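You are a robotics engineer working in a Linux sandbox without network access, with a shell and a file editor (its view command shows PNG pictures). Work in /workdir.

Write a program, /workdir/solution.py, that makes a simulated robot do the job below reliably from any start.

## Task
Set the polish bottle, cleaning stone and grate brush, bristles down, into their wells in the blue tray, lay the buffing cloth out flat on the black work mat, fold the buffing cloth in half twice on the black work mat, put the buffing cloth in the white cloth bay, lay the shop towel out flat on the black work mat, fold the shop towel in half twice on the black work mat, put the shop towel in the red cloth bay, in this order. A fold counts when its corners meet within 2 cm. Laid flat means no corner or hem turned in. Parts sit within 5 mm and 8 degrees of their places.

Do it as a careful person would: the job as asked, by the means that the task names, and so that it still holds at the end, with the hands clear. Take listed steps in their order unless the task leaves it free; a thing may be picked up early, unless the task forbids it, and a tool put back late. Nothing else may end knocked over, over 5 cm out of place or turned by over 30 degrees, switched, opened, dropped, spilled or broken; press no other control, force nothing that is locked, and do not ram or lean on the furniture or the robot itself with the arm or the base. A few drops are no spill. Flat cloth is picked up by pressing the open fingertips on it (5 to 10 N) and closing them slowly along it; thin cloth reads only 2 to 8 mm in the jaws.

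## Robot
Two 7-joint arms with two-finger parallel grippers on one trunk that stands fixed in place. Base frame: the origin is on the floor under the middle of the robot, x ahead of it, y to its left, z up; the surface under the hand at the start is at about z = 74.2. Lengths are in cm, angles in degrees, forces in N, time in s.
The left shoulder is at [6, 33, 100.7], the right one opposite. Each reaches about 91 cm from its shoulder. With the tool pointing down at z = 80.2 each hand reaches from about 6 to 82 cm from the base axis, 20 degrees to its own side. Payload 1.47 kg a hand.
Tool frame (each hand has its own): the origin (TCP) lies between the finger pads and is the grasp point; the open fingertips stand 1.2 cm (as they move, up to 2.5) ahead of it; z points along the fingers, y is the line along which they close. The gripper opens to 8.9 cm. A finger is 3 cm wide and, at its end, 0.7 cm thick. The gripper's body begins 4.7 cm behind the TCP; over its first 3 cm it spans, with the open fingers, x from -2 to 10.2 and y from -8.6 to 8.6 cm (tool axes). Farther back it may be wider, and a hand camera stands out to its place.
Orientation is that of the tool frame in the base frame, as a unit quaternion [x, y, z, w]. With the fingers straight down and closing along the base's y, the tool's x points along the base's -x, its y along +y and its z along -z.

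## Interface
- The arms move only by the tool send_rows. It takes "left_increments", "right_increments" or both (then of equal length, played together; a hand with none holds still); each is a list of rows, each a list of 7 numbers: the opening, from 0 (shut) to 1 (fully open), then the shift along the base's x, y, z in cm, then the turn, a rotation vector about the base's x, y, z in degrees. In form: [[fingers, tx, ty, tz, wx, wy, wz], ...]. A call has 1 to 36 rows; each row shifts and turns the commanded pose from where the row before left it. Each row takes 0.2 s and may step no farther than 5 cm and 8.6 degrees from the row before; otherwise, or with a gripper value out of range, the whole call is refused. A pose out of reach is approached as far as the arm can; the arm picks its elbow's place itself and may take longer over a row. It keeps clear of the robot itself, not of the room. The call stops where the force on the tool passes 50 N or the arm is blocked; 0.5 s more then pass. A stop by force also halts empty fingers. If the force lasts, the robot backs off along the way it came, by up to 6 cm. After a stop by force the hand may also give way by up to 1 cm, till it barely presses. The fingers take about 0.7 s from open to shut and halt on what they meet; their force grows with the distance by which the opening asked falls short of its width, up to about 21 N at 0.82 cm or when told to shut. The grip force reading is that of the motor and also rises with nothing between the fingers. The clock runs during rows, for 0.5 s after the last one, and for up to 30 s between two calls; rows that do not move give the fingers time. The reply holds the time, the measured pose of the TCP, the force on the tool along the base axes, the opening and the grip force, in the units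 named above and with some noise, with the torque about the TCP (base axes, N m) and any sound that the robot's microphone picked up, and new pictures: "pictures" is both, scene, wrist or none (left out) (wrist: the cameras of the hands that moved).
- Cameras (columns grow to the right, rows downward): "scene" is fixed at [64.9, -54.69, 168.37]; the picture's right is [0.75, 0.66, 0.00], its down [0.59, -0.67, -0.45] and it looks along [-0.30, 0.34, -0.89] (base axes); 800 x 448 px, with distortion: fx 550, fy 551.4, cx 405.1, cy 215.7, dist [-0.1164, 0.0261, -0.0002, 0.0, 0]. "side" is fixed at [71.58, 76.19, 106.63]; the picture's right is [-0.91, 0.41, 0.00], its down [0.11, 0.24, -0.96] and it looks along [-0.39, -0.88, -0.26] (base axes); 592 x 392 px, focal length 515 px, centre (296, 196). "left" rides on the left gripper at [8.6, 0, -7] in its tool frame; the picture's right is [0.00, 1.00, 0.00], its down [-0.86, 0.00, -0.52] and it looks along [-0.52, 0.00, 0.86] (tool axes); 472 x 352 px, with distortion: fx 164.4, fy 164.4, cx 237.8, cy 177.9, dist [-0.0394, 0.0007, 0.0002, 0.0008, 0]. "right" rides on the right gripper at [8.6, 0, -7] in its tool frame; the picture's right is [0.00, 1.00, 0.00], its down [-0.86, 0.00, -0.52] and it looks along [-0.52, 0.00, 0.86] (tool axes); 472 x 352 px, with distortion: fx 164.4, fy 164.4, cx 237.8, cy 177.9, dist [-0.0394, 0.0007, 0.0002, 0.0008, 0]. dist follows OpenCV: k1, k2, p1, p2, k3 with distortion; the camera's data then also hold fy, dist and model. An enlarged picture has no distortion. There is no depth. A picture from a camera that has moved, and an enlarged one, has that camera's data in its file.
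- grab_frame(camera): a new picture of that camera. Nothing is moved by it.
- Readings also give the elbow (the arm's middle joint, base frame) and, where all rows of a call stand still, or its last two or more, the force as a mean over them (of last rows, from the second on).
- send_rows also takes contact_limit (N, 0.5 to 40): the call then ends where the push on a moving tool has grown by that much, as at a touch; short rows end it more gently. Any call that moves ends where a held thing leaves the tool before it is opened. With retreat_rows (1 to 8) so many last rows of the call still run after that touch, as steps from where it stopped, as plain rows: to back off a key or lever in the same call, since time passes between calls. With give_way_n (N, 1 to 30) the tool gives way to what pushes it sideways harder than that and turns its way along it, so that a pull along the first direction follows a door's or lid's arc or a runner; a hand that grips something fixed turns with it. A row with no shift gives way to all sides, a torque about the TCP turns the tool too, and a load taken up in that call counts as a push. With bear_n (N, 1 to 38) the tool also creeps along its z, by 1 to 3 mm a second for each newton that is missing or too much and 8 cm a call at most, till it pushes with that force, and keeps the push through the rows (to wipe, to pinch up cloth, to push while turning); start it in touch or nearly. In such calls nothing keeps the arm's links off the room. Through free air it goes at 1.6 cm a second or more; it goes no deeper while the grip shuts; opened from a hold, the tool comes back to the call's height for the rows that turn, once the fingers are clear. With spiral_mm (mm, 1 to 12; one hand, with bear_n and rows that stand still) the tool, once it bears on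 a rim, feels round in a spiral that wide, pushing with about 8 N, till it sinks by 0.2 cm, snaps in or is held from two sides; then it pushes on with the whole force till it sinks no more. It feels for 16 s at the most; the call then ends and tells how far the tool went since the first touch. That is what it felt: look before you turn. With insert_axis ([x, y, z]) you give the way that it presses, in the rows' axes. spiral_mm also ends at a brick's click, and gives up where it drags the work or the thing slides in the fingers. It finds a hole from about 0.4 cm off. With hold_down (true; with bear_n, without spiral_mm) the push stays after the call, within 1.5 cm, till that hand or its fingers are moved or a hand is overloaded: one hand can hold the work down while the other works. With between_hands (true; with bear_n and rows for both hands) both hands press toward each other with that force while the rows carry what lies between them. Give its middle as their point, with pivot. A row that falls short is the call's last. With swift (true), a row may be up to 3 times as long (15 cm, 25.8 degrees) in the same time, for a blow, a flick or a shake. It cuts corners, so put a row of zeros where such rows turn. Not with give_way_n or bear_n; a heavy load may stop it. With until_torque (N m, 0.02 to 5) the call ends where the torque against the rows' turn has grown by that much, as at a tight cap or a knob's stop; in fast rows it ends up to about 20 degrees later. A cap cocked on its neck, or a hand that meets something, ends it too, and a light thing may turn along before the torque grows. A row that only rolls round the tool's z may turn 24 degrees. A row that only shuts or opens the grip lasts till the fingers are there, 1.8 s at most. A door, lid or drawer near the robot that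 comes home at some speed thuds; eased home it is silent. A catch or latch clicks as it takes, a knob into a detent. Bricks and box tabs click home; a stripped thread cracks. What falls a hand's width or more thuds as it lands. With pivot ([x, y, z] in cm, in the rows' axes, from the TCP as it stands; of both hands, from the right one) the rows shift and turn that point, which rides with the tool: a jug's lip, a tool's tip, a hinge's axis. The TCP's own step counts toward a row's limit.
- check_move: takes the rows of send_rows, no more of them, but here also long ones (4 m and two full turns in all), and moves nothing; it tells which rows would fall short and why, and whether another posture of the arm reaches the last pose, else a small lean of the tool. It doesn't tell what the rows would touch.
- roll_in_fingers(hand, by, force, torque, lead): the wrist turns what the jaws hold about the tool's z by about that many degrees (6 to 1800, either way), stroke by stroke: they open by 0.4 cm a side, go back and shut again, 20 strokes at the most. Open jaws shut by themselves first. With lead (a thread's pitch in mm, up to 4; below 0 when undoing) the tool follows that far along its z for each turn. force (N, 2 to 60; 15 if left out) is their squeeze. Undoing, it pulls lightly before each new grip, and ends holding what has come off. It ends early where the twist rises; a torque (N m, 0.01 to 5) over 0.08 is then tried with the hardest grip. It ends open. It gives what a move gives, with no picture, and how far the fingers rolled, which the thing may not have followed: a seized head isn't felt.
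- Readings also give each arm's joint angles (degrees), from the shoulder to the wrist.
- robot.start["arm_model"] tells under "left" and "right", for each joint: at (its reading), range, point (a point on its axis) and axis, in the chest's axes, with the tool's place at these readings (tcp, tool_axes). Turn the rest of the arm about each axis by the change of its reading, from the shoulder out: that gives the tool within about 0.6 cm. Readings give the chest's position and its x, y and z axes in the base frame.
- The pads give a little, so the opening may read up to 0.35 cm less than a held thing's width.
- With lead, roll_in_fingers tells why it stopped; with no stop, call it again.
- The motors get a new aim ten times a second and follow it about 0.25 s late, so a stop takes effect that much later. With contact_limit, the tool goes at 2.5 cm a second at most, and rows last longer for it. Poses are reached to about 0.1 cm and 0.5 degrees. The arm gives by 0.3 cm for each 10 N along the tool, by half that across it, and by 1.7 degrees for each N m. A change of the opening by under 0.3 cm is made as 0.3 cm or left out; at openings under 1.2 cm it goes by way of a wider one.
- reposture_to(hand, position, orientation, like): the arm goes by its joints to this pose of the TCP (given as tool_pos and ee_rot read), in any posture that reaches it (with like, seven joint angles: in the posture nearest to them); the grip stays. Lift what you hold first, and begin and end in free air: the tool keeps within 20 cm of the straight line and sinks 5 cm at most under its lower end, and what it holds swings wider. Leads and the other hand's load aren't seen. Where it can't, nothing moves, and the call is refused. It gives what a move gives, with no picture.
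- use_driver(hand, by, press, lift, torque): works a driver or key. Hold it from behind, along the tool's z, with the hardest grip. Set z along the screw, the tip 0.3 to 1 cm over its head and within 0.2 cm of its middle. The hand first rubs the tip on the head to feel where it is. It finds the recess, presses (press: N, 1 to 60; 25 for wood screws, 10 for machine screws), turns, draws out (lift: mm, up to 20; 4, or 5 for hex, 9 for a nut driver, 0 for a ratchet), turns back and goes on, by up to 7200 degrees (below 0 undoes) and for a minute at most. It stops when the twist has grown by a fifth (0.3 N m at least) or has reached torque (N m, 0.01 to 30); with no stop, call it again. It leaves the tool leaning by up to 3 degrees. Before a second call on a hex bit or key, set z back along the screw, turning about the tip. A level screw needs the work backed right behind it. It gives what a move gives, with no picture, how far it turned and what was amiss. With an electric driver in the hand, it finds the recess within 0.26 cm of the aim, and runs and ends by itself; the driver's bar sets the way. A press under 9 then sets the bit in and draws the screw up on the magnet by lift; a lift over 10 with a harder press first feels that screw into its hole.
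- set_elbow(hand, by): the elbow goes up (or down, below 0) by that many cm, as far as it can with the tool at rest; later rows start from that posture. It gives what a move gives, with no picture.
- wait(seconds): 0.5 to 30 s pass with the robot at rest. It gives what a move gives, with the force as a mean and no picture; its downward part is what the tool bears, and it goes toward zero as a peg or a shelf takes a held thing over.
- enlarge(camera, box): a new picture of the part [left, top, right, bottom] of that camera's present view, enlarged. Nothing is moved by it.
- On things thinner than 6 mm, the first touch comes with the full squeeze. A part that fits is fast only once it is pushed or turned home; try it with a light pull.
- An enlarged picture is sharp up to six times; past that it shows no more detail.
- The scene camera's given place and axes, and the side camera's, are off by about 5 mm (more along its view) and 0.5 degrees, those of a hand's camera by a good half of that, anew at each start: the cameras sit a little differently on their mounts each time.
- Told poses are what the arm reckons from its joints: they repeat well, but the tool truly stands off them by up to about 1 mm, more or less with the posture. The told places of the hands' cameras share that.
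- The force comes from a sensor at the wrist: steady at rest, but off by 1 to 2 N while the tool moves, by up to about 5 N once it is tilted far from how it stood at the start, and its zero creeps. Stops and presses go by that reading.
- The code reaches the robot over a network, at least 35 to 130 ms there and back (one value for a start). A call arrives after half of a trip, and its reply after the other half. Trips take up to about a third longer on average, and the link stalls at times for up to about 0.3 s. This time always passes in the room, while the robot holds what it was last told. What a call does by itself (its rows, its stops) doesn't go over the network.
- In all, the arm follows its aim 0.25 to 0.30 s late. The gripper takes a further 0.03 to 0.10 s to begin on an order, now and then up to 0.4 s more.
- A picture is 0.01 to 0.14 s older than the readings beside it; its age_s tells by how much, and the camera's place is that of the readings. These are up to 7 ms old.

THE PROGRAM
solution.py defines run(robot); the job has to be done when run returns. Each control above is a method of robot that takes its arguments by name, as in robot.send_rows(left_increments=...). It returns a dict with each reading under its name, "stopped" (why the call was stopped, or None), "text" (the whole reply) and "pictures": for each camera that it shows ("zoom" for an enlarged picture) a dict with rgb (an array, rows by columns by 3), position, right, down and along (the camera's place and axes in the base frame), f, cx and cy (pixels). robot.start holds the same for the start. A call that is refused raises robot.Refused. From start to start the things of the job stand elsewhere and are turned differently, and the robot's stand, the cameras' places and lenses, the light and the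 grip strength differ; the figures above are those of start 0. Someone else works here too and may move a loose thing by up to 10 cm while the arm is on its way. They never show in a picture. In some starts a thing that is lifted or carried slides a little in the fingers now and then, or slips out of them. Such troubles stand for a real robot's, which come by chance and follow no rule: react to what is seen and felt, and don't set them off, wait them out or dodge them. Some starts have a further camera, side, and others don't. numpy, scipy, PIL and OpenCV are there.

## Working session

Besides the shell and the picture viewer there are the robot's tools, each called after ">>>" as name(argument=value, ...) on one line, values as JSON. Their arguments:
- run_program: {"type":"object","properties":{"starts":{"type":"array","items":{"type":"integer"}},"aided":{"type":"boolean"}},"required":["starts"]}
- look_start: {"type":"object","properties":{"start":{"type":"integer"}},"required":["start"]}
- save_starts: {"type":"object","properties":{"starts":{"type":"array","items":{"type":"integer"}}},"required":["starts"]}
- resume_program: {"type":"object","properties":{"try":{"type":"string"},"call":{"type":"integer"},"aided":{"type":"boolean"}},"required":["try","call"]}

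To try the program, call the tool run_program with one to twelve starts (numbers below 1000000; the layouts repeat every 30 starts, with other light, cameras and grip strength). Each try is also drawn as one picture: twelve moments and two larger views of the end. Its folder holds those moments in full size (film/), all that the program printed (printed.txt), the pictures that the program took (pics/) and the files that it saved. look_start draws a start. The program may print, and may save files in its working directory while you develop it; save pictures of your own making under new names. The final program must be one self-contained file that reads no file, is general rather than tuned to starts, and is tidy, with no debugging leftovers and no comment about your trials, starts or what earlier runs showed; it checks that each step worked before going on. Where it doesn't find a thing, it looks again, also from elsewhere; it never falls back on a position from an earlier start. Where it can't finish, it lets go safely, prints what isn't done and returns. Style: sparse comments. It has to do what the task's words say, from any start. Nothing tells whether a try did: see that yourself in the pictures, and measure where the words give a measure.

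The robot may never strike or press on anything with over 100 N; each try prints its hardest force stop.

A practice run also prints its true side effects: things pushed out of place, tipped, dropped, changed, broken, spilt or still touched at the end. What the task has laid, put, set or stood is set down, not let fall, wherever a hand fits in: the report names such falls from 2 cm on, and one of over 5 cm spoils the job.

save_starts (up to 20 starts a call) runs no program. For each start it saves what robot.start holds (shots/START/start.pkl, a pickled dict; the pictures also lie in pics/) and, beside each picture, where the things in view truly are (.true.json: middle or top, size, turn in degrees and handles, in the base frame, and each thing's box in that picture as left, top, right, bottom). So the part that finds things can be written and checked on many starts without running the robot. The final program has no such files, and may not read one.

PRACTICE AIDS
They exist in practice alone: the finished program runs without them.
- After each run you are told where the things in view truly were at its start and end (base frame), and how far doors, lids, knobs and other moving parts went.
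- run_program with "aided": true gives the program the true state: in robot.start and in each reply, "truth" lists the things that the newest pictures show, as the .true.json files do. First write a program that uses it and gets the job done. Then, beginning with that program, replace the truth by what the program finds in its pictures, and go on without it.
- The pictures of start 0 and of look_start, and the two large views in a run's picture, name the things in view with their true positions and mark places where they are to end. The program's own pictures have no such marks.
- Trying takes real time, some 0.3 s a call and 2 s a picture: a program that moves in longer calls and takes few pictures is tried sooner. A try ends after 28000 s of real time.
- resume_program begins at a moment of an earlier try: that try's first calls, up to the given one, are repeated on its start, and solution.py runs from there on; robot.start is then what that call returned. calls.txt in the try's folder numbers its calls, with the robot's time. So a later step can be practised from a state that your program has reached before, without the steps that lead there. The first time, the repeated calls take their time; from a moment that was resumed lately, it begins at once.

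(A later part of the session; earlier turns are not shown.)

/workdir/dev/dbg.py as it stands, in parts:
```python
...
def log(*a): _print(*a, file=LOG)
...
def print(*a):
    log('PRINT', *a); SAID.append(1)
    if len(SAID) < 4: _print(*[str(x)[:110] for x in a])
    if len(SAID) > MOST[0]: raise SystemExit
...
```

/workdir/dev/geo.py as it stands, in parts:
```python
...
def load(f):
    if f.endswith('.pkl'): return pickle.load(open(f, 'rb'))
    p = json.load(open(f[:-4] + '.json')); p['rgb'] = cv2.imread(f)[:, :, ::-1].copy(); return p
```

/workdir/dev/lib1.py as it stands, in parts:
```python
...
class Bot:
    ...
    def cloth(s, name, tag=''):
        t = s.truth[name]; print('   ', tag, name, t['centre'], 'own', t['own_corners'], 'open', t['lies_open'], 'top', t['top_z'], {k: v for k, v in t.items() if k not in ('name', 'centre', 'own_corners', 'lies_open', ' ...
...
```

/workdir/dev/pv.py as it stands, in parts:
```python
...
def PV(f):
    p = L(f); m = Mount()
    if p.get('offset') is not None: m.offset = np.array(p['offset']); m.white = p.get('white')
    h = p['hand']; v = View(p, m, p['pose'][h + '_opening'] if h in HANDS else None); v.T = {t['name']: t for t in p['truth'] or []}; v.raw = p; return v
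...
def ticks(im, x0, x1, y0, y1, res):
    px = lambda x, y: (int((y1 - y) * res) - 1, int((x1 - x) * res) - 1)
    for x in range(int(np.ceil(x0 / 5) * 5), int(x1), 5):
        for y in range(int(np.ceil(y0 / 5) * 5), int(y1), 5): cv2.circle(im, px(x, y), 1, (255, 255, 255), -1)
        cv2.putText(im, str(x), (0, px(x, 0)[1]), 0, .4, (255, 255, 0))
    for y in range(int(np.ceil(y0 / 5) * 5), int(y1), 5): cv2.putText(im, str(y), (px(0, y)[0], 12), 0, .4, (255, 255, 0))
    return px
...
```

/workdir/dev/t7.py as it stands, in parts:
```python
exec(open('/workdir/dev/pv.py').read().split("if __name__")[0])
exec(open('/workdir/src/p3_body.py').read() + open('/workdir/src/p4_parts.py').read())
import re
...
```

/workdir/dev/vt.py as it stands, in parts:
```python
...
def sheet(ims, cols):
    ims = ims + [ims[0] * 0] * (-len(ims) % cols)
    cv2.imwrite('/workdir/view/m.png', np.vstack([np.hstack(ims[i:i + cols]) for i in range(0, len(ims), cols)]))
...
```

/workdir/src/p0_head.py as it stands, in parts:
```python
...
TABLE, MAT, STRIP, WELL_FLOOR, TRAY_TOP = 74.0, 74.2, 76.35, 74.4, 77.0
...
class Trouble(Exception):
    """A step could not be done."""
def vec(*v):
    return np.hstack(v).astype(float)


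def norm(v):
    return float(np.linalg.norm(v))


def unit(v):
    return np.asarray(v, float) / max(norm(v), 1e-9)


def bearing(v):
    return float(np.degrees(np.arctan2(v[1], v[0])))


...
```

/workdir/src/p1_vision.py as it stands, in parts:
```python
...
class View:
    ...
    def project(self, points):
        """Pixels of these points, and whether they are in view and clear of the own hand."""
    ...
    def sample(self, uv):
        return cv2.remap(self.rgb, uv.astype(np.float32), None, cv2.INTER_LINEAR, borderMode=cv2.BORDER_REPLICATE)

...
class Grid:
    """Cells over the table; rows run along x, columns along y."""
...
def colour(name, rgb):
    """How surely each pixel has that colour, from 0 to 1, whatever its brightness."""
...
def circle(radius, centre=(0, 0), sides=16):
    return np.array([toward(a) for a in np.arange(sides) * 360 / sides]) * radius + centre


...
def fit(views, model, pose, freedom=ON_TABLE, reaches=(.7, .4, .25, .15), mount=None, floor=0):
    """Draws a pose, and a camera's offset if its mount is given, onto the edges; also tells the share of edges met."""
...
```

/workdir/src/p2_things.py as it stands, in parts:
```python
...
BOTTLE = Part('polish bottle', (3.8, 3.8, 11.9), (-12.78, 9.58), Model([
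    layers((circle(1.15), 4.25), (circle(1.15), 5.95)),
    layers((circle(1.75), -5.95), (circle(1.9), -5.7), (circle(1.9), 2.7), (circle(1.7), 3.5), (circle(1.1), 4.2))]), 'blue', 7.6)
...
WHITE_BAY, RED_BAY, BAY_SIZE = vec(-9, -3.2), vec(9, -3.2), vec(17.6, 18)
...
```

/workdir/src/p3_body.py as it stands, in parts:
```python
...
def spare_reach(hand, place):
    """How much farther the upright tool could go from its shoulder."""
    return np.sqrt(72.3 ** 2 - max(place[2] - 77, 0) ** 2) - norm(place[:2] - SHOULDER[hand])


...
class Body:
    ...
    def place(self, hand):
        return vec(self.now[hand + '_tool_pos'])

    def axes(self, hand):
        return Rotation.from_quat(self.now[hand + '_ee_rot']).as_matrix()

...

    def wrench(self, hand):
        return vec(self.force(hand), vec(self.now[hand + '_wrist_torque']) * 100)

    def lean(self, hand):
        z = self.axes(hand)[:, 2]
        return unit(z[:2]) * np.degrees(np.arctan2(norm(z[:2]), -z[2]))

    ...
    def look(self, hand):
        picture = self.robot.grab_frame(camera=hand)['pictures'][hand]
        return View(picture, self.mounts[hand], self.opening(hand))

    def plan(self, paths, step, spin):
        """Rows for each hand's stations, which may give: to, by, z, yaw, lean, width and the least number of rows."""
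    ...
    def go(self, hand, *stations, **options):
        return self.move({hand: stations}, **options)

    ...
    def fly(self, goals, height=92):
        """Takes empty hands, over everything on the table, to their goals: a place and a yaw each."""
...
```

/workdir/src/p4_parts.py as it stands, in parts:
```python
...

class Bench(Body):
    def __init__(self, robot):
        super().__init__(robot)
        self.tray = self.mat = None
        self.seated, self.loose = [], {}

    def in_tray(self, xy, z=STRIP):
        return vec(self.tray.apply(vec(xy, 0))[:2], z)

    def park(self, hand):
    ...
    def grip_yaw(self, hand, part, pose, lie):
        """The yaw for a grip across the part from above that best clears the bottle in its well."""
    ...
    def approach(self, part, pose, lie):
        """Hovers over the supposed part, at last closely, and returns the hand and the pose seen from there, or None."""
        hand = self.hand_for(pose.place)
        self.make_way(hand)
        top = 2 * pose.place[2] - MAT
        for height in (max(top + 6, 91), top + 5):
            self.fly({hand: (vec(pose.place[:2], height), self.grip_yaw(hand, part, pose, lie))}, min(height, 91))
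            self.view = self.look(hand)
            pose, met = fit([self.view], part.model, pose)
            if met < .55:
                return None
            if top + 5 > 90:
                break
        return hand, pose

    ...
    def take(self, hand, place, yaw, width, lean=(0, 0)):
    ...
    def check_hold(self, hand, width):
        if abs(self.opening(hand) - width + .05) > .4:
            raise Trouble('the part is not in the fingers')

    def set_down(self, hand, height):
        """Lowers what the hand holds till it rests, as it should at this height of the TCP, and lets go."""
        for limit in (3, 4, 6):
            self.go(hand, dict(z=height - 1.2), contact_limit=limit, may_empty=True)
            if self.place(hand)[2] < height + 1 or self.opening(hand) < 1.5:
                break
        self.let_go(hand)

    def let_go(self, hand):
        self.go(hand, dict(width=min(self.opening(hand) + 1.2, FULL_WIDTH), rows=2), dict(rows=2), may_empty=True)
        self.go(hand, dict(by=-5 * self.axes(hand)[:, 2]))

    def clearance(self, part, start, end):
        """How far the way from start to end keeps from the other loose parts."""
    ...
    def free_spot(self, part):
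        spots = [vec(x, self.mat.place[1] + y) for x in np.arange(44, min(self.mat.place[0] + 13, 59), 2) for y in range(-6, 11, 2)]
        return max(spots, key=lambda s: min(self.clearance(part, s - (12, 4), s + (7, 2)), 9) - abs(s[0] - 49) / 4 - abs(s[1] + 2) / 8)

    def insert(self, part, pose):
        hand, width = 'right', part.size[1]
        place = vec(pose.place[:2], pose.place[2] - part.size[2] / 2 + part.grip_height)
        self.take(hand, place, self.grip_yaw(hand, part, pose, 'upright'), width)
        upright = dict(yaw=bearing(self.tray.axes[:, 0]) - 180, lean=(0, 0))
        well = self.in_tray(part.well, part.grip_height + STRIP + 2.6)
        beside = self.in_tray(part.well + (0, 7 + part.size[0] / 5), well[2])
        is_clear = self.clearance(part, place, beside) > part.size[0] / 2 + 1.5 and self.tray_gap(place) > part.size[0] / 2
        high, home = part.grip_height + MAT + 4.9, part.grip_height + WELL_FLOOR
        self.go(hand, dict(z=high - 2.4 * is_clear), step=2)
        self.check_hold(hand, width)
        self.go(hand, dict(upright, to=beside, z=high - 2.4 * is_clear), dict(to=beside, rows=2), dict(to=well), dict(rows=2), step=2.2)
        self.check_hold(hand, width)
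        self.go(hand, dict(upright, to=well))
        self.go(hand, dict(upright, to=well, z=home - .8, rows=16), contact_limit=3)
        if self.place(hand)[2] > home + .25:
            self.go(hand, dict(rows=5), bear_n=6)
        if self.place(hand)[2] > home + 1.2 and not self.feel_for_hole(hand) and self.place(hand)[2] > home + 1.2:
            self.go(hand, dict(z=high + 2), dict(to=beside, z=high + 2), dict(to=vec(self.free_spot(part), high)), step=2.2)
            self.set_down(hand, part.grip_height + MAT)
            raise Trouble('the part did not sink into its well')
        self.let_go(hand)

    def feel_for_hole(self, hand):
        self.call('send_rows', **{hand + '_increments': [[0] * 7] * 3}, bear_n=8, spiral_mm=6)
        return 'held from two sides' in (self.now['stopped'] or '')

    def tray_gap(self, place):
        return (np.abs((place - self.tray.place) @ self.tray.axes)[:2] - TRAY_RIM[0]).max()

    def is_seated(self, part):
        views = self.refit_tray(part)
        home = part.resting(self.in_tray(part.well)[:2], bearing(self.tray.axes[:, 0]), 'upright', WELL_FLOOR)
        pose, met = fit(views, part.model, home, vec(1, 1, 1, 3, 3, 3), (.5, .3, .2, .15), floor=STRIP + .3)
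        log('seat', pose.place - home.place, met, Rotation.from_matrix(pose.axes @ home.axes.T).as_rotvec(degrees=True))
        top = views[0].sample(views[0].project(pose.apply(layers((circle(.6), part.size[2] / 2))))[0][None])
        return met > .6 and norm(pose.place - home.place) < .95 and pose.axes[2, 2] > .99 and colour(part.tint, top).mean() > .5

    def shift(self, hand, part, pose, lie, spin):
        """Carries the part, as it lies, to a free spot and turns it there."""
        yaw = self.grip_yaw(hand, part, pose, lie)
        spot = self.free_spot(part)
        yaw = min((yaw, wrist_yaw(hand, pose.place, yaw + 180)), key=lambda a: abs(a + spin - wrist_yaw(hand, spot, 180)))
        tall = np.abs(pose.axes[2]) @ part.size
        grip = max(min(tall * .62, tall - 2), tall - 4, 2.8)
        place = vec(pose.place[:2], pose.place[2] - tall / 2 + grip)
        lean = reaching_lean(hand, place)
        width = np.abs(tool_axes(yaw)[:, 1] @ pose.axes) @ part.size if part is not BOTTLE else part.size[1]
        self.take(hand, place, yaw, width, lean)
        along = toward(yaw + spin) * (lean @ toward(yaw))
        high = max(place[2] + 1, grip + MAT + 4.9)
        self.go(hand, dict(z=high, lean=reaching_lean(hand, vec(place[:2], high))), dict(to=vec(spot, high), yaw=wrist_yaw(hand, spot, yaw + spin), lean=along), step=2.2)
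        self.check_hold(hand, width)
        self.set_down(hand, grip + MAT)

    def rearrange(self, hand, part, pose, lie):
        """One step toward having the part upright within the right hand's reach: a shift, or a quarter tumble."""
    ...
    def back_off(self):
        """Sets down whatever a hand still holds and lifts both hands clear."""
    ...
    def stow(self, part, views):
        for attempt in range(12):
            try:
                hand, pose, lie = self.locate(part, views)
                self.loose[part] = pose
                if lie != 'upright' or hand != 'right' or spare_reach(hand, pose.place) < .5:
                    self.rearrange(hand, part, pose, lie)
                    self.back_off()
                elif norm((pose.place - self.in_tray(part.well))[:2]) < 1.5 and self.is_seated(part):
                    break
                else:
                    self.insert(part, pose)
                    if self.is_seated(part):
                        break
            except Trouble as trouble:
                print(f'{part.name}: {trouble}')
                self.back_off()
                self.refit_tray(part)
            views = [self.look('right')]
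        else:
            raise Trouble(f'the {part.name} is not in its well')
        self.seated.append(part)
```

View /workdir/view/m.png

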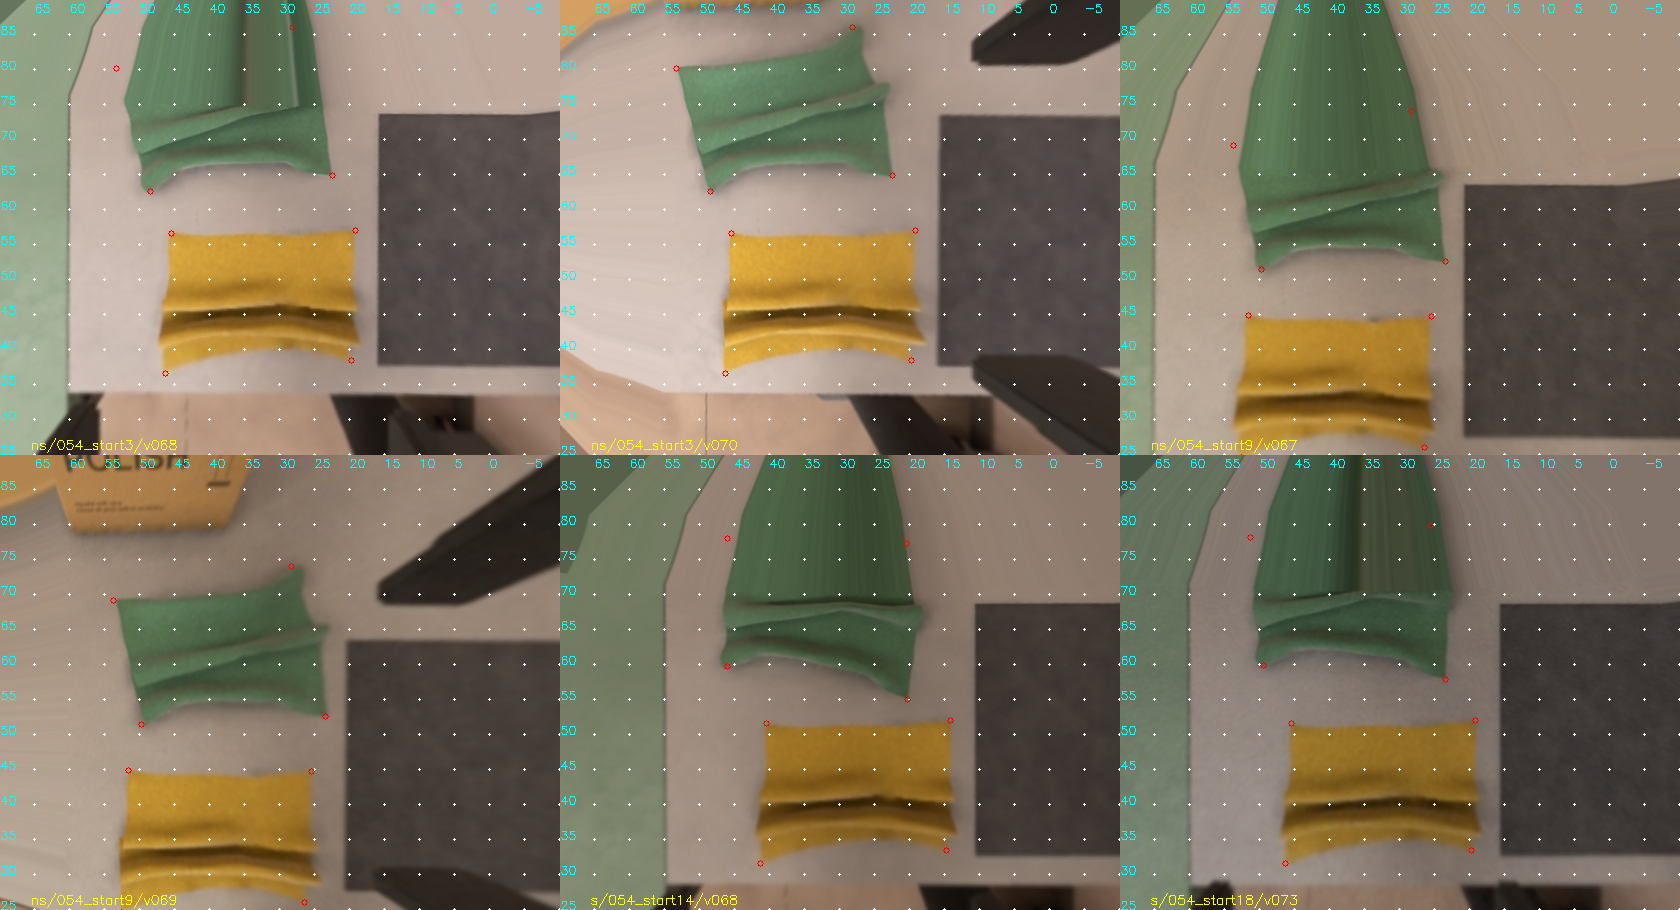

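```bash
cd /workdir; ls shots | wc -l; ls shots/3 shots/3/pics; cat > /tmp/a.py <<'E'
import json,glob,numpy as np
for s in range(30):
    T={}
    for f in glob.glob(f'/workdir/shots/{s}/pics/*.true.json'):
        d=json.load(open(f)); d=d if isinstance(d,list) else d.get('things') or list(d.values())[0]
        for t in d: T[t['name']]=t
    if s==0: print(list(T)); print(T['shop towel'])
    m=[t for n,t in T.items() if 'mat' in n][0]
    r=lambda n: np.array(T[n]['own_corners'])[:,:2].round(0).astype(int).tolist() if n in T else None
    print(s, m['centre'][:2], str(r('buffing cloth')).replace(' ',''), str(r('shop towel')).replace(' ',''))
E
python3 /tmp/a.py
```

```text
30
shots/3:
pics
start.pkl

shots/3/pics:
000_left.json
000_left.png
000_left.true.json
000_right.json
000_right.png
000_right.true.json
000_scene.json
000_scene.png
000_scene.true.json
000_side.json
000_side.png
000_side.true.json
['polish bottle', 'cleaning stone', 'grate brush', 'buffing cloth', 'black work mat', 'white cloth bay', 'shop towel', 'red cloth bay', 'care kit tray']
{'name': 'shop towel', 'centre': [59.6, 26.7, 74.9], 'corners': [[53.7, 40.7, 75.2], [45.8, 15.9, 74.2], [67.5, 12.9, 74.1], [72.2, 38.2, 74.1]], 'top_z': 77.6, 'own_corners': [[54.1, 40.9, 74.1], [45.8, 15.9, 74.2], [67.5, 12.9, 74.1], [72.2, 38.2, 74.1]], 'lies_open': 0.61, 'box': [236, 131, 350, 214]}Traceback (most recent call last):
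  File "/tmp/a.py", line 10, in <module>
    print(s, m['centre'][:2], str(r('buffing cloth')).replace(' ',''), str(r('shop towel')).replace(' ',''))
             ~^^^^^^^^^^
KeyError: 'centre'
```

```bash
cd /workdir; cat > /tmp/b.py <<'E'
import sys; sys.argv=['x']; __name__='x'
exec(open('/workdir/dev/pv.py').read())
ims=[]
for r in sorted(glob.glob('/workdir/runs/054_*')):
    f=sorted(glob.glob(r+'/v*.pkl'))[-1]; v=PV(f); out=[]
    for n in ('buffing cloth','shop towel'):
        c=np.array(v.T[n]['own_corners']); P=np.array([[(c[0]*(1-a)+c[1]*a)*(1-b)+(c[3]*(1-a)+c[2]*a)*b for a in np.linspace(.15,.85,20)] for b in np.linspace(.25,.85,20)])
        uv,seen=v.project(P); rgb=v.sample(uv)[seen]; red,blue=np.log(rgb[:,0]/rgb[:,1]),np.log(rgb[:,2]/rgb[:,1])
        out+= [np.percentile(red,[2,50,98]),np.percentile(blue,[2,50,98])]
    print(r[-7:],*out)
    ims.append(np.hstack([v.raw['rgb'][...,::-1], np.uint8(255*np.dstack([0*v.rgb[...,0],colour('green',v.rgb),colour('yellow',v.rgb)]))]))
sheet([cv2.resize(i,None,fx=.7,fy=.7,interpolation=cv2.INTER_AREA) for i in ims],2)
E
python3 /tmp/b.py
```

```text
_start0 [0.15 0.2  0.31] [-1.6  -1.02 -0.65] [-0.44 -0.39 -0.18] [-0.3  -0.25 -0.16]
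start14 [0.15 0.19 0.31] [-1.6  -1.06 -0.65] [-0.43 -0.39 -0.2 ] [-0.32 -0.26 -0.16]
start18 [0.14 0.19 0.29] [-1.51 -1.01 -0.63] [-0.44 -0.39 -0.19] [-0.27 -0.24 -0.17]
_start3 [0.13 0.19 0.28] [-1.42 -0.97 -0.62] [-0.41 -0.38 -0.18] [-0.25 -0.24 -0.2 ]
_start6 [0.15 0.2  0.3 ] [-1.51 -1.05 -0.61] [-0.43 -0.39 -0.19] [-0.3  -0.26 -0.17]
_start9 [0.12 0.18 0.29] [-1.55 -1.   -0.63] [-0.42 -0.38 -0.19] [-0.27 -0.24 -0.2 ]
```

View /workdir/view/m.png

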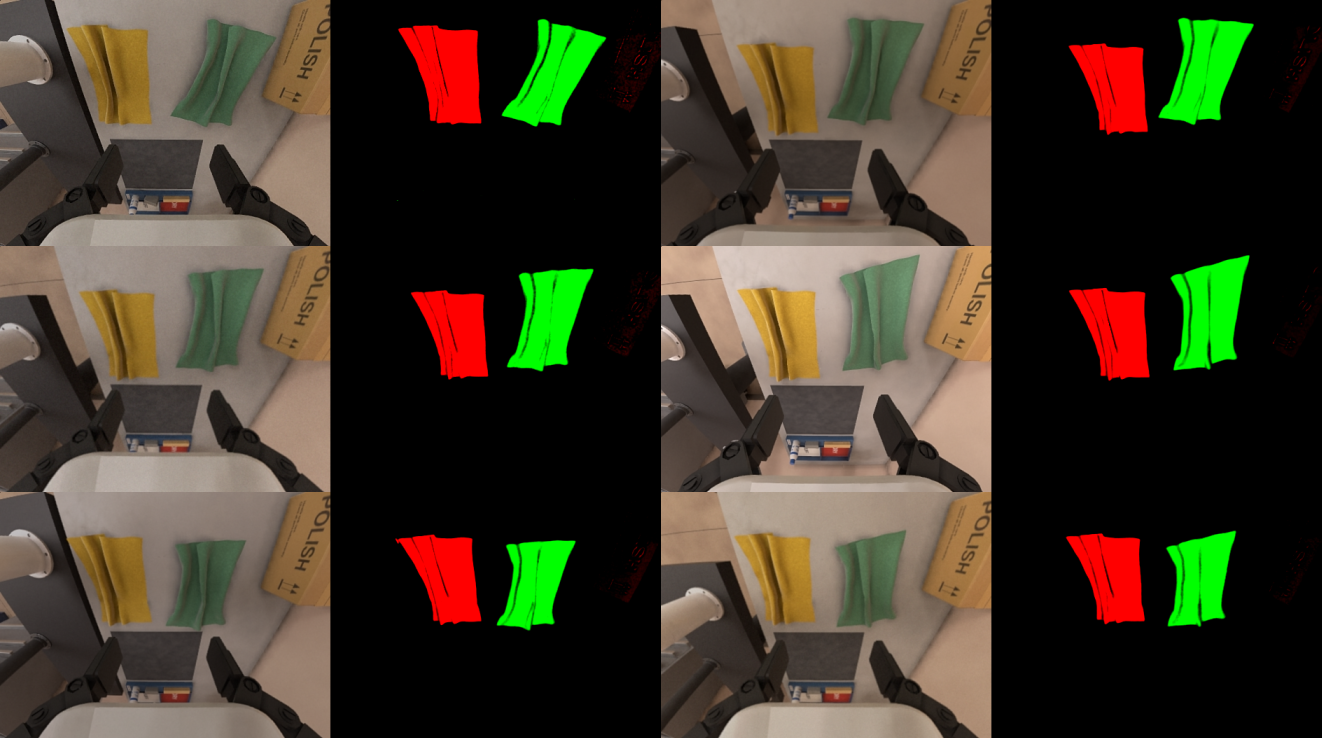

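```bash
cd /workdir; sed -i "s/m\['centre'\]\[:2\]/(m.get('top') or m.get('middle') or np.mean(m['corners'],0).round(1).tolist())[:2]/; s/^    if s==0.*//" /tmp/a.py; python3 /tmp/a.py
```

```text
0 [40.6, -11.1] [[20,40],[21,14],[39,12],[40,39]] [[54,41],[46,16],[68,13],[72,38]]
1 [40.6, -1.1] [[20,44],[20,18],[39,17],[40,43]] [[46,51],[42,25],[64,26],[64,52]]
2 [45.6, 3.9] [[25,56],[25,30],[44,28],[45,54]] [[55,54],[55,27],[77,31],[74,56]]
3 [55.6, -1.1] [[36,46],[38,20],[57,19],[56,45]] [[62,48],[65,22],[86,28],[80,53]]
4 [50.6, -11.1] [[29,38],[32,12],[51,12],[50,38]] [[58,35],[54,10],[76,10],[77,36]]
5 [40.6, -6.1] [[20,42],[21,16],[40,15],[40,41]] [[49,39],[49,13],[71,17],[67,42]]
6 [40.6, -11.1] [[18,36],[21,10],[39,10],[39,36]] [[47,34],[44,8],[66,10],[65,36]]
7 [50.6, -11.1] [[32,36],[33,10],[52,9],[52,35]] [[62,42],[54,16],[76,14],[80,40]]
8 [45.6, -11.1] [[26,36],[28,10],[47,9],[46,35]] [[54,36],[51,10],[73,11],[73,37]]
9 [45.6, 3.9] [[24,52],[26,26],[45,25],[45,52]] [[51,50],[52,23],[74,28],[69,54]]
10 [50.6, -1.1] [[30,46],[31,20],[50,19],[50,45]] [[56,48],[53,22],[75,24],[74,49]]
11 [55.6, -1.1] [[36,46],[38,20],[57,19],[56,45]] [[64,46],[58,20],[81,19],[82,45]]
12 [50.6, -1.1] [[29,50],[31,24],[49,23],[49,49]] [[55,46],[57,20],[78,25],[73,51]]
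13 [50.6, -11.1] [[29,38],[31,11],[50,11],[50,37]] [[57,38],[54,12],[76,14],[75,40]]
14 [50.6, -6.1] [[32,41],[33,15],[52,14],[52,40]] [[60,46],[55,20],[77,20],[78,46]]
15 [45.6, -1.1] [[24,46],[27,20],[45,20],[45,46]] [[59,50],[50,25],[72,21],[77,46]]
16 [40.6, -1.1] [[18,46],[22,19],[40,20],[39,46]] [[52,50],[42,26],[64,21],[70,46]]
17 [50.6, -11.1] [[29,38],[32,12],[50,12],[50,38]] [[58,35],[54,10],[76,10],[76,36]]
18 [50.6, -1.1] [[32,46],[33,20],[52,19],[52,45]] [[60,49],[58,23],[80,26],[78,51]]
19 [40.6, -6.1] [[22,41],[23,15],[42,14],[42,40]] [[48,42],[44,16],[66,16],[67,42]]
20 [40.6, -11.1] [[18,42],[21,15],[39,15],[39,41]] [[52,39],[41,16],[62,10],[70,34]]
21 [50.6, -1.1] [[32,46],[33,20],[52,19],[52,45]] [[61,48],[58,22],[80,24],[79,49]]
22 [50.6, -11.1] [[32,36],[33,10],[52,9],[52,35]] [[63,40],[56,14],[79,13],[81,38]]
23 [50.6, -1.1] [[28,48],[31,22],[50,22],[48,48]] [[60,47],[59,20],[81,23],[79,49]]
24 [45.6, -1.1] [[24,46],[27,19],[45,19],[44,45]] [[53,48],[46,23],[69,21],[71,47]]
25 [55.6, -1.1] [[36,46],[38,20],[57,19],[56,45]] [[64,49],[61,23],[83,25],[82,50]]
26 [40.6, -1.1] [[19,52],[21,25],[40,25],[39,51]] [[51,50],[44,25],[66,23],[69,48]]
27 [40.6, -6.1] [[19,40],[20,13],[39,12],[39,39]] [[46,44],[44,18],[66,20],[64,45]]
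28 [50.6, -11.1] [[29,36],[30,10],[49,9],[49,35]] [[65,38],[52,15],[72,7],[82,31]]
29 [40.6, -11.1] [[19,37],[22,12],[41,11],[40,37]] [[46,38],[46,12],[68,16],[64,42]]
```

```bash
cd /workdir; python3 - <<'E'
import re
p='src/p4_parts.py'; s=open(p).read()
a=s.index("        self.take(hand, place, self.grip_yaw(hand, part, pose, 'upright'), width)\n")
b=s.index("    def tray_gap")
s=s[:a]+'''        self.take(hand, place, self.grip_yaw(hand, part, pose, 'upright'), width)
        upright = dict(yaw=bearing(self.tray.axes[:, 0]) - 180, lean=(0, 0))
        off_centre = (place - self.place(hand)) @ self.axes(hand)[:, 0]
        well = self.in_tray(part.well - (off_centre, 0), part.grip_height + STRIP + 2.6)
        beside = self.in_tray(part.well + (0, 7 + part.size[0] / 5), well[2])
        is_clear = self.clearance(part, place, beside) > part.size[0] / 2 + 1.5 and self.tray_gap(place) > part.size[0] / 2
        high = part.grip_height + MAT + 4.9
        self.go(hand, dict(z=high - 2.4 * is_clear), step=2)
        self.check_hold(hand, width)
        self.go(hand, dict(upright, to=beside, z=high - 2.4 * is_clear), dict(to=beside, rows=2), dict(to=well), dict(rows=2), step=2.2)
        self.check_hold(hand, width)
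        if not self.sink(hand, well, upright, part.grip_height):
            self.go(hand, dict(z=high + 2), dict(to=beside, z=high + 2), dict(to=vec(self.free_spot(part), high)), step=2.2)
            self.set_down(hand, part.grip_height + MAT)
            raise Trouble('the part did not sink into its well')
        self.let_go(hand)

    def sink(self, hand, well, upright, grip_height):
        """Lowers the held part into its well, trying a little to each side where it meets the rim."""
        rim, home = grip_height + STRIP, grip_height + WELL_FLOOR
        if self.go(hand, dict(upright, to=well, z=rim + .5, rows=5), contact_limit=3):
            return False
        for nudge in NUDGES:
            spot = well + self.tray.axes @ vec(nudge, 0)
            self.go(hand, dict(z=rim + .4), dict(upright, to=spot, z=rim + .4, rows=2))
            self.go(hand, dict(upright, to=spot, z=home - .8, rows=12), contact_limit=3)
            if self.place(hand)[2] < rim - .6:
                if self.place(hand)[2] > home + .25:
                    self.go(hand, dict(rows=5), bear_n=6)
                return True
        return False

'''+s[b:]
s=s.replace('''class Bench(Body):
''','''NUDGES = .15 * np.array([(0, 0), (1, 0), (-1, 0), (0, 1), (0, -1), (2, 0), (-2, 0), (1, 1), (-1, -1), (1, -1), (-1, 1), (0, 2), (0, -2)])


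class Bench(Body):
''')
s=s.replace("return met > .6 and norm(pose.place - home.place) < .95 and pose.axes[2, 2] > .99 and colour(part.tint, top).mean() > .5",
"""is_home = norm(pose.place - home.place) < (.95 if part is BOTTLE else .42) and pose.axes[2, 2] > .99
        return met > .6 and is_home and colour(part.tint, top).mean() > .5""")
s=s.replace('''        top = 2 * pose.place[2] - MAT
        for height in''','''        top, views = 2 * pose.place[2] - MAT, []
        for height in''')
s=s.replace('''            self.view = self.look(hand)
            pose, met = fit([self.view], part.model, pose)
''','''            views.append(self.look(hand))
            if self.tray_gap(pose.place) < 1:
                pose, met = fit(views, part.model, pose, vec(3, 3, 2, 8, 8, 30), (1.2, .7, .4, .25, .15), floor=STRIP + .3)
            else:
                pose, met = fit(views[-1:], part.model, pose)
''')
s=s.replace('''                if lie != 'upright' or hand != 'right' or spare_reach(hand, pose.place) < .5:
                    self.rearrange(hand, part, pose, lie)
                    self.back_off()
                elif norm((pose.place - self.in_tray(part.well))[:2]) < 1.5 and self.is_seated(part):
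                    break
                else:
''','''                if lie == 'upright' and norm((pose.place - self.in_tray(part.well))[:2]) < 1 and self.is_seated(part):
                    break
                if lie != 'upright' or hand != 'right' or spare_reach(hand, pose.place) < .5 or self.tray_gap(pose.place) < 1:
                    self.rearrange(hand, part, pose, lie)
                    self.back_off()
                else:
''')
s=s.replace('''        self.take(hand, place, yaw, width, lean)
        along =''','''        self.fly({hand: (vec(place[:2], max(place[2] + 7, 88)), yaw)}, 88)
        self.take(hand, place, yaw, width, lean)
        along =''')
open(p,'w').write(s)
p='src/p3_body.py'; s=open(p).read()
a=s.index("    def wrench"); b=s.index("    def lean(")
s=s[:a]+s[b:]
open(p,'w').write(s)
E
cat > src/p5_sheets.py <<'E'


# ---------------------------------------------------------------- cloths as seen

CLOTH = 27.8
NEAR_RIGHT, FAR_RIGHT, FAR_LEFT, NEAR_LEFT = range(4)


class Cloth:
    def __init__(self, name, tint, bay):
        self.name, self.tint, self.bay = name, tint, bay


CLOTHS = (Cloth('buffing cloth', 'yellow', WHITE_BAY), Cloth('shop towel', 'green', RED_BAY))


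def leftward(v):
    return vec(-v[1], v[0])


class Sheet:
    """A cloth's outline from above. Side k runs counter-clockwise from corner k to the next."""

    def __init__(self, rim, views, is_whole):
        self.rim, self.views, self.is_whole = rim, views, is_whole
        self.area = cv2.contourArea(np.float32(rim))
        box = cv2.boxPoints(cv2.minAreaRect(np.float32(rim)))
        self.centre = vec(box.mean(0))
        tips = sorted(box, key=lambda p: (bearing(p - self.centre) + 180) % 360)
        for k in list(range(4)) * 3:
            tips[k] = rim[(rim @ leftward(tips[k - 1] - tips[(k + 1) % 4])).argmax()]
        self.tips = np.roll(tips, -np.argmin(np.sum(tips, 1)), 0)
        self.outs = np.array([-leftward(unit(self.tips[(k + 1) % 4] - self.tips[k])) for k in range(4)])
        self.corners = np.array([self.full_corner(k) for k in range(4)])
        self.sides = np.linalg.norm(np.roll(self.corners, -1, 0) - self.corners, axis=1)
        self.gaps = np.array([np.linalg.norm(rim - corner, axis=1).min() for corner in self.corners])

    def full_corner(self, k):
        """Where the corner would be if none of it were turned in."""
        near, outs = self.rim[np.linalg.norm(self.rim - self.tips[k], axis=1) < 5], self.outs[[k - 1, k]]
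        return np.linalg.lstsq(outs, (near @ outs.T).max(0), rcond=.05)[0]

    def edge(self, place, out):
        """The outermost point of the cloth in front of a finger at this place."""
        ahead = self.rim[np.abs((self.rim - place) @ leftward(out)) < 1.2]
        return place + out * ((ahead - place) @ out).max() if len(ahead) else place


def find_sheet(cloth, views, grid, z):
    shown, weights = np.zeros(grid.shape), np.zeros(grid.shape)
    for view in views:
        rgb, seen = view.plan(grid, z)
        weight = seen / (((grid.xy - view.place[:2]) ** 2).sum(-1) + (view.place[2] - z) ** 2) ** 3
        shown, weights = shown + weight * colour(cloth.tint, rgb), weights + weight
    mask = cv2.morphologyEx(np.uint8(shown > .6 * weights), cv2.MORPH_CLOSE, np.ones((5, 5)))
    contours = cv2.findContours(cv2.morphologyEx(mask, cv2.MORPH_OPEN, np.ones((2, 2)), anchor=(0, 0)) & mask, cv2.RETR_EXTERNAL, cv2.CHAIN_APPROX_NONE)[0]
    rim = max(contours, key=cv2.contourArea, default=None)
    if rim is None or cv2.contourArea(rim) * grid.cell ** 2 < 20:
        return None
    columns, rows = rim[:, 0].T
    is_whole = cv2.erode(np.uint8(weights > 0), np.ones((5, 5)))[rows, columns].all()
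    return Sheet(grid.xy[rows, columns], views, is_whole)
E
python3 - <<'E'
p='/workdir/src/p5_sheets.py'; s=open(p).read()
s=s.replace("cv2.findContours(cv2.morphologyEx(mask, cv2.MORPH_OPEN, np.ones((2, 2)), anchor=(0, 0)) & mask, ","cv2.findContours(mask, ")
open(p,'w').write(s)
E
cat > dev/sv.py <<'E'
import sys; _a = sys.argv; sys.argv = ['x']; __name__ = 'x'
exec(open('/workdir/dev/pv.py').read()); exec(open('/workdir/src/p5_sheets.py').read())
# usage: sv.py cols res run:cloth:calls(,)[:z] ...  -> outline and corners, with the truth
def show(spec, res):
    run, k, calls, *z = spec.split(':'); cloth = CLOTHS[int(k)]; z = float(z[0]) if z else 74.3
    vs = [PV(f'/workdir/runs/{run}/v{int(c):03d}.pkl') for c in calls.split(',')]
    t = [v.T[cloth.name] for v in vs if cloth.name in v.T][-1]; c = np.array(t['own_corners']); m = vec(t['centre'][:2])
    sh = find_sheet(cloth, vs, Grid(m - 22, m + 22, .15), z); r = max(np.abs(sh.rim - sh.centre).max() + 3, 11); r = 18 if r > 13 else 11; res = res * 18 / r; m = sh.centre
    x0, x1, y0, y1 = m[0] - r, m[0] + r, m[1] - r, m[1] + r
    g = Grid((x0, y0), (x1, y1), 1 / res); acc = 0; W = 1e-30
    for v in vs:
        rgb, seen = v.plan(g, z); w = (seen / (((g.xy - v.place[:2]) ** 2).sum(-1) + (v.place[2] - z) ** 2) ** 6)[..., None]; acc = acc + w * rgb; W = W + w
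    im = acc / W; im = np.ascontiguousarray(np.clip(im * 170 / np.percentile(im, 95), 0, 255).astype(np.uint8)[::-1, ::-1, ::-1]); px = ticks(im, x0, x1, y0, y1, res)
    for p in sh.rim[::4]: cv2.circle(im, px(*p), 0, (255, 0, 255), -1)
    for p in sh.corners: cv2.drawMarker(im, px(*p), (255, 255, 0), 0, 8)
    for p in c: cv2.circle(im, px(p[0], p[1]), 3, (0, 0, 255), 1)
    cv2.putText(im, spec, (30, im.shape[0] - 6), 0, .4, (0, 255, 255))
    print(spec, 'whole', sh.is_whole, 'area', round(sh.area), 'sides', sh.sides, 'gaps', sh.gaps, 'open', t['lies_open'], 'z', c[:, 2], t['top_z'])
    n = int(36 * float(_a[2])); return cv2.resize(im, (n, n))
if len(_a) > 3: sheet([show(s, float(_a[2])) for s in _a[3:]], int(_a[1]))
E
python3 dev/sv.py 4 9 054_start3:0:70 054_start3:1:70 054_start9:1:69 054_start14:1:70
```

```text
054_start3:0:70 whole True area 430 sides [17.28 25.86 19.13 28.16] gaps [2.02 0.41 0.27 0.34] open 0.62 z [74.1 74.1 74.1 74.1] 76.9
054_start3:1:70 whole True area 415 sides [21.01 26.59 17.95 26.48] gaps [0.56 0.15 0.33 0.29] open 0.61 z [74.1 74.1 74.1 74.1] 76.9
054_start9:1:69 whole True area 422 sides [20.68 26.67 17.83 26.31] gaps [0.45 0.26 0.32 0.38] open 0.6 z [74.1 74.2 74.1 74.1] 76.8
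054_start14:1:70 whole True area 428 sides [21.19 26.28 17.96 26.84] gaps [0.62 0.22 0.22 0.27] open 0.61 z [74.1 74.2 74.1 74.1] 77.6
```

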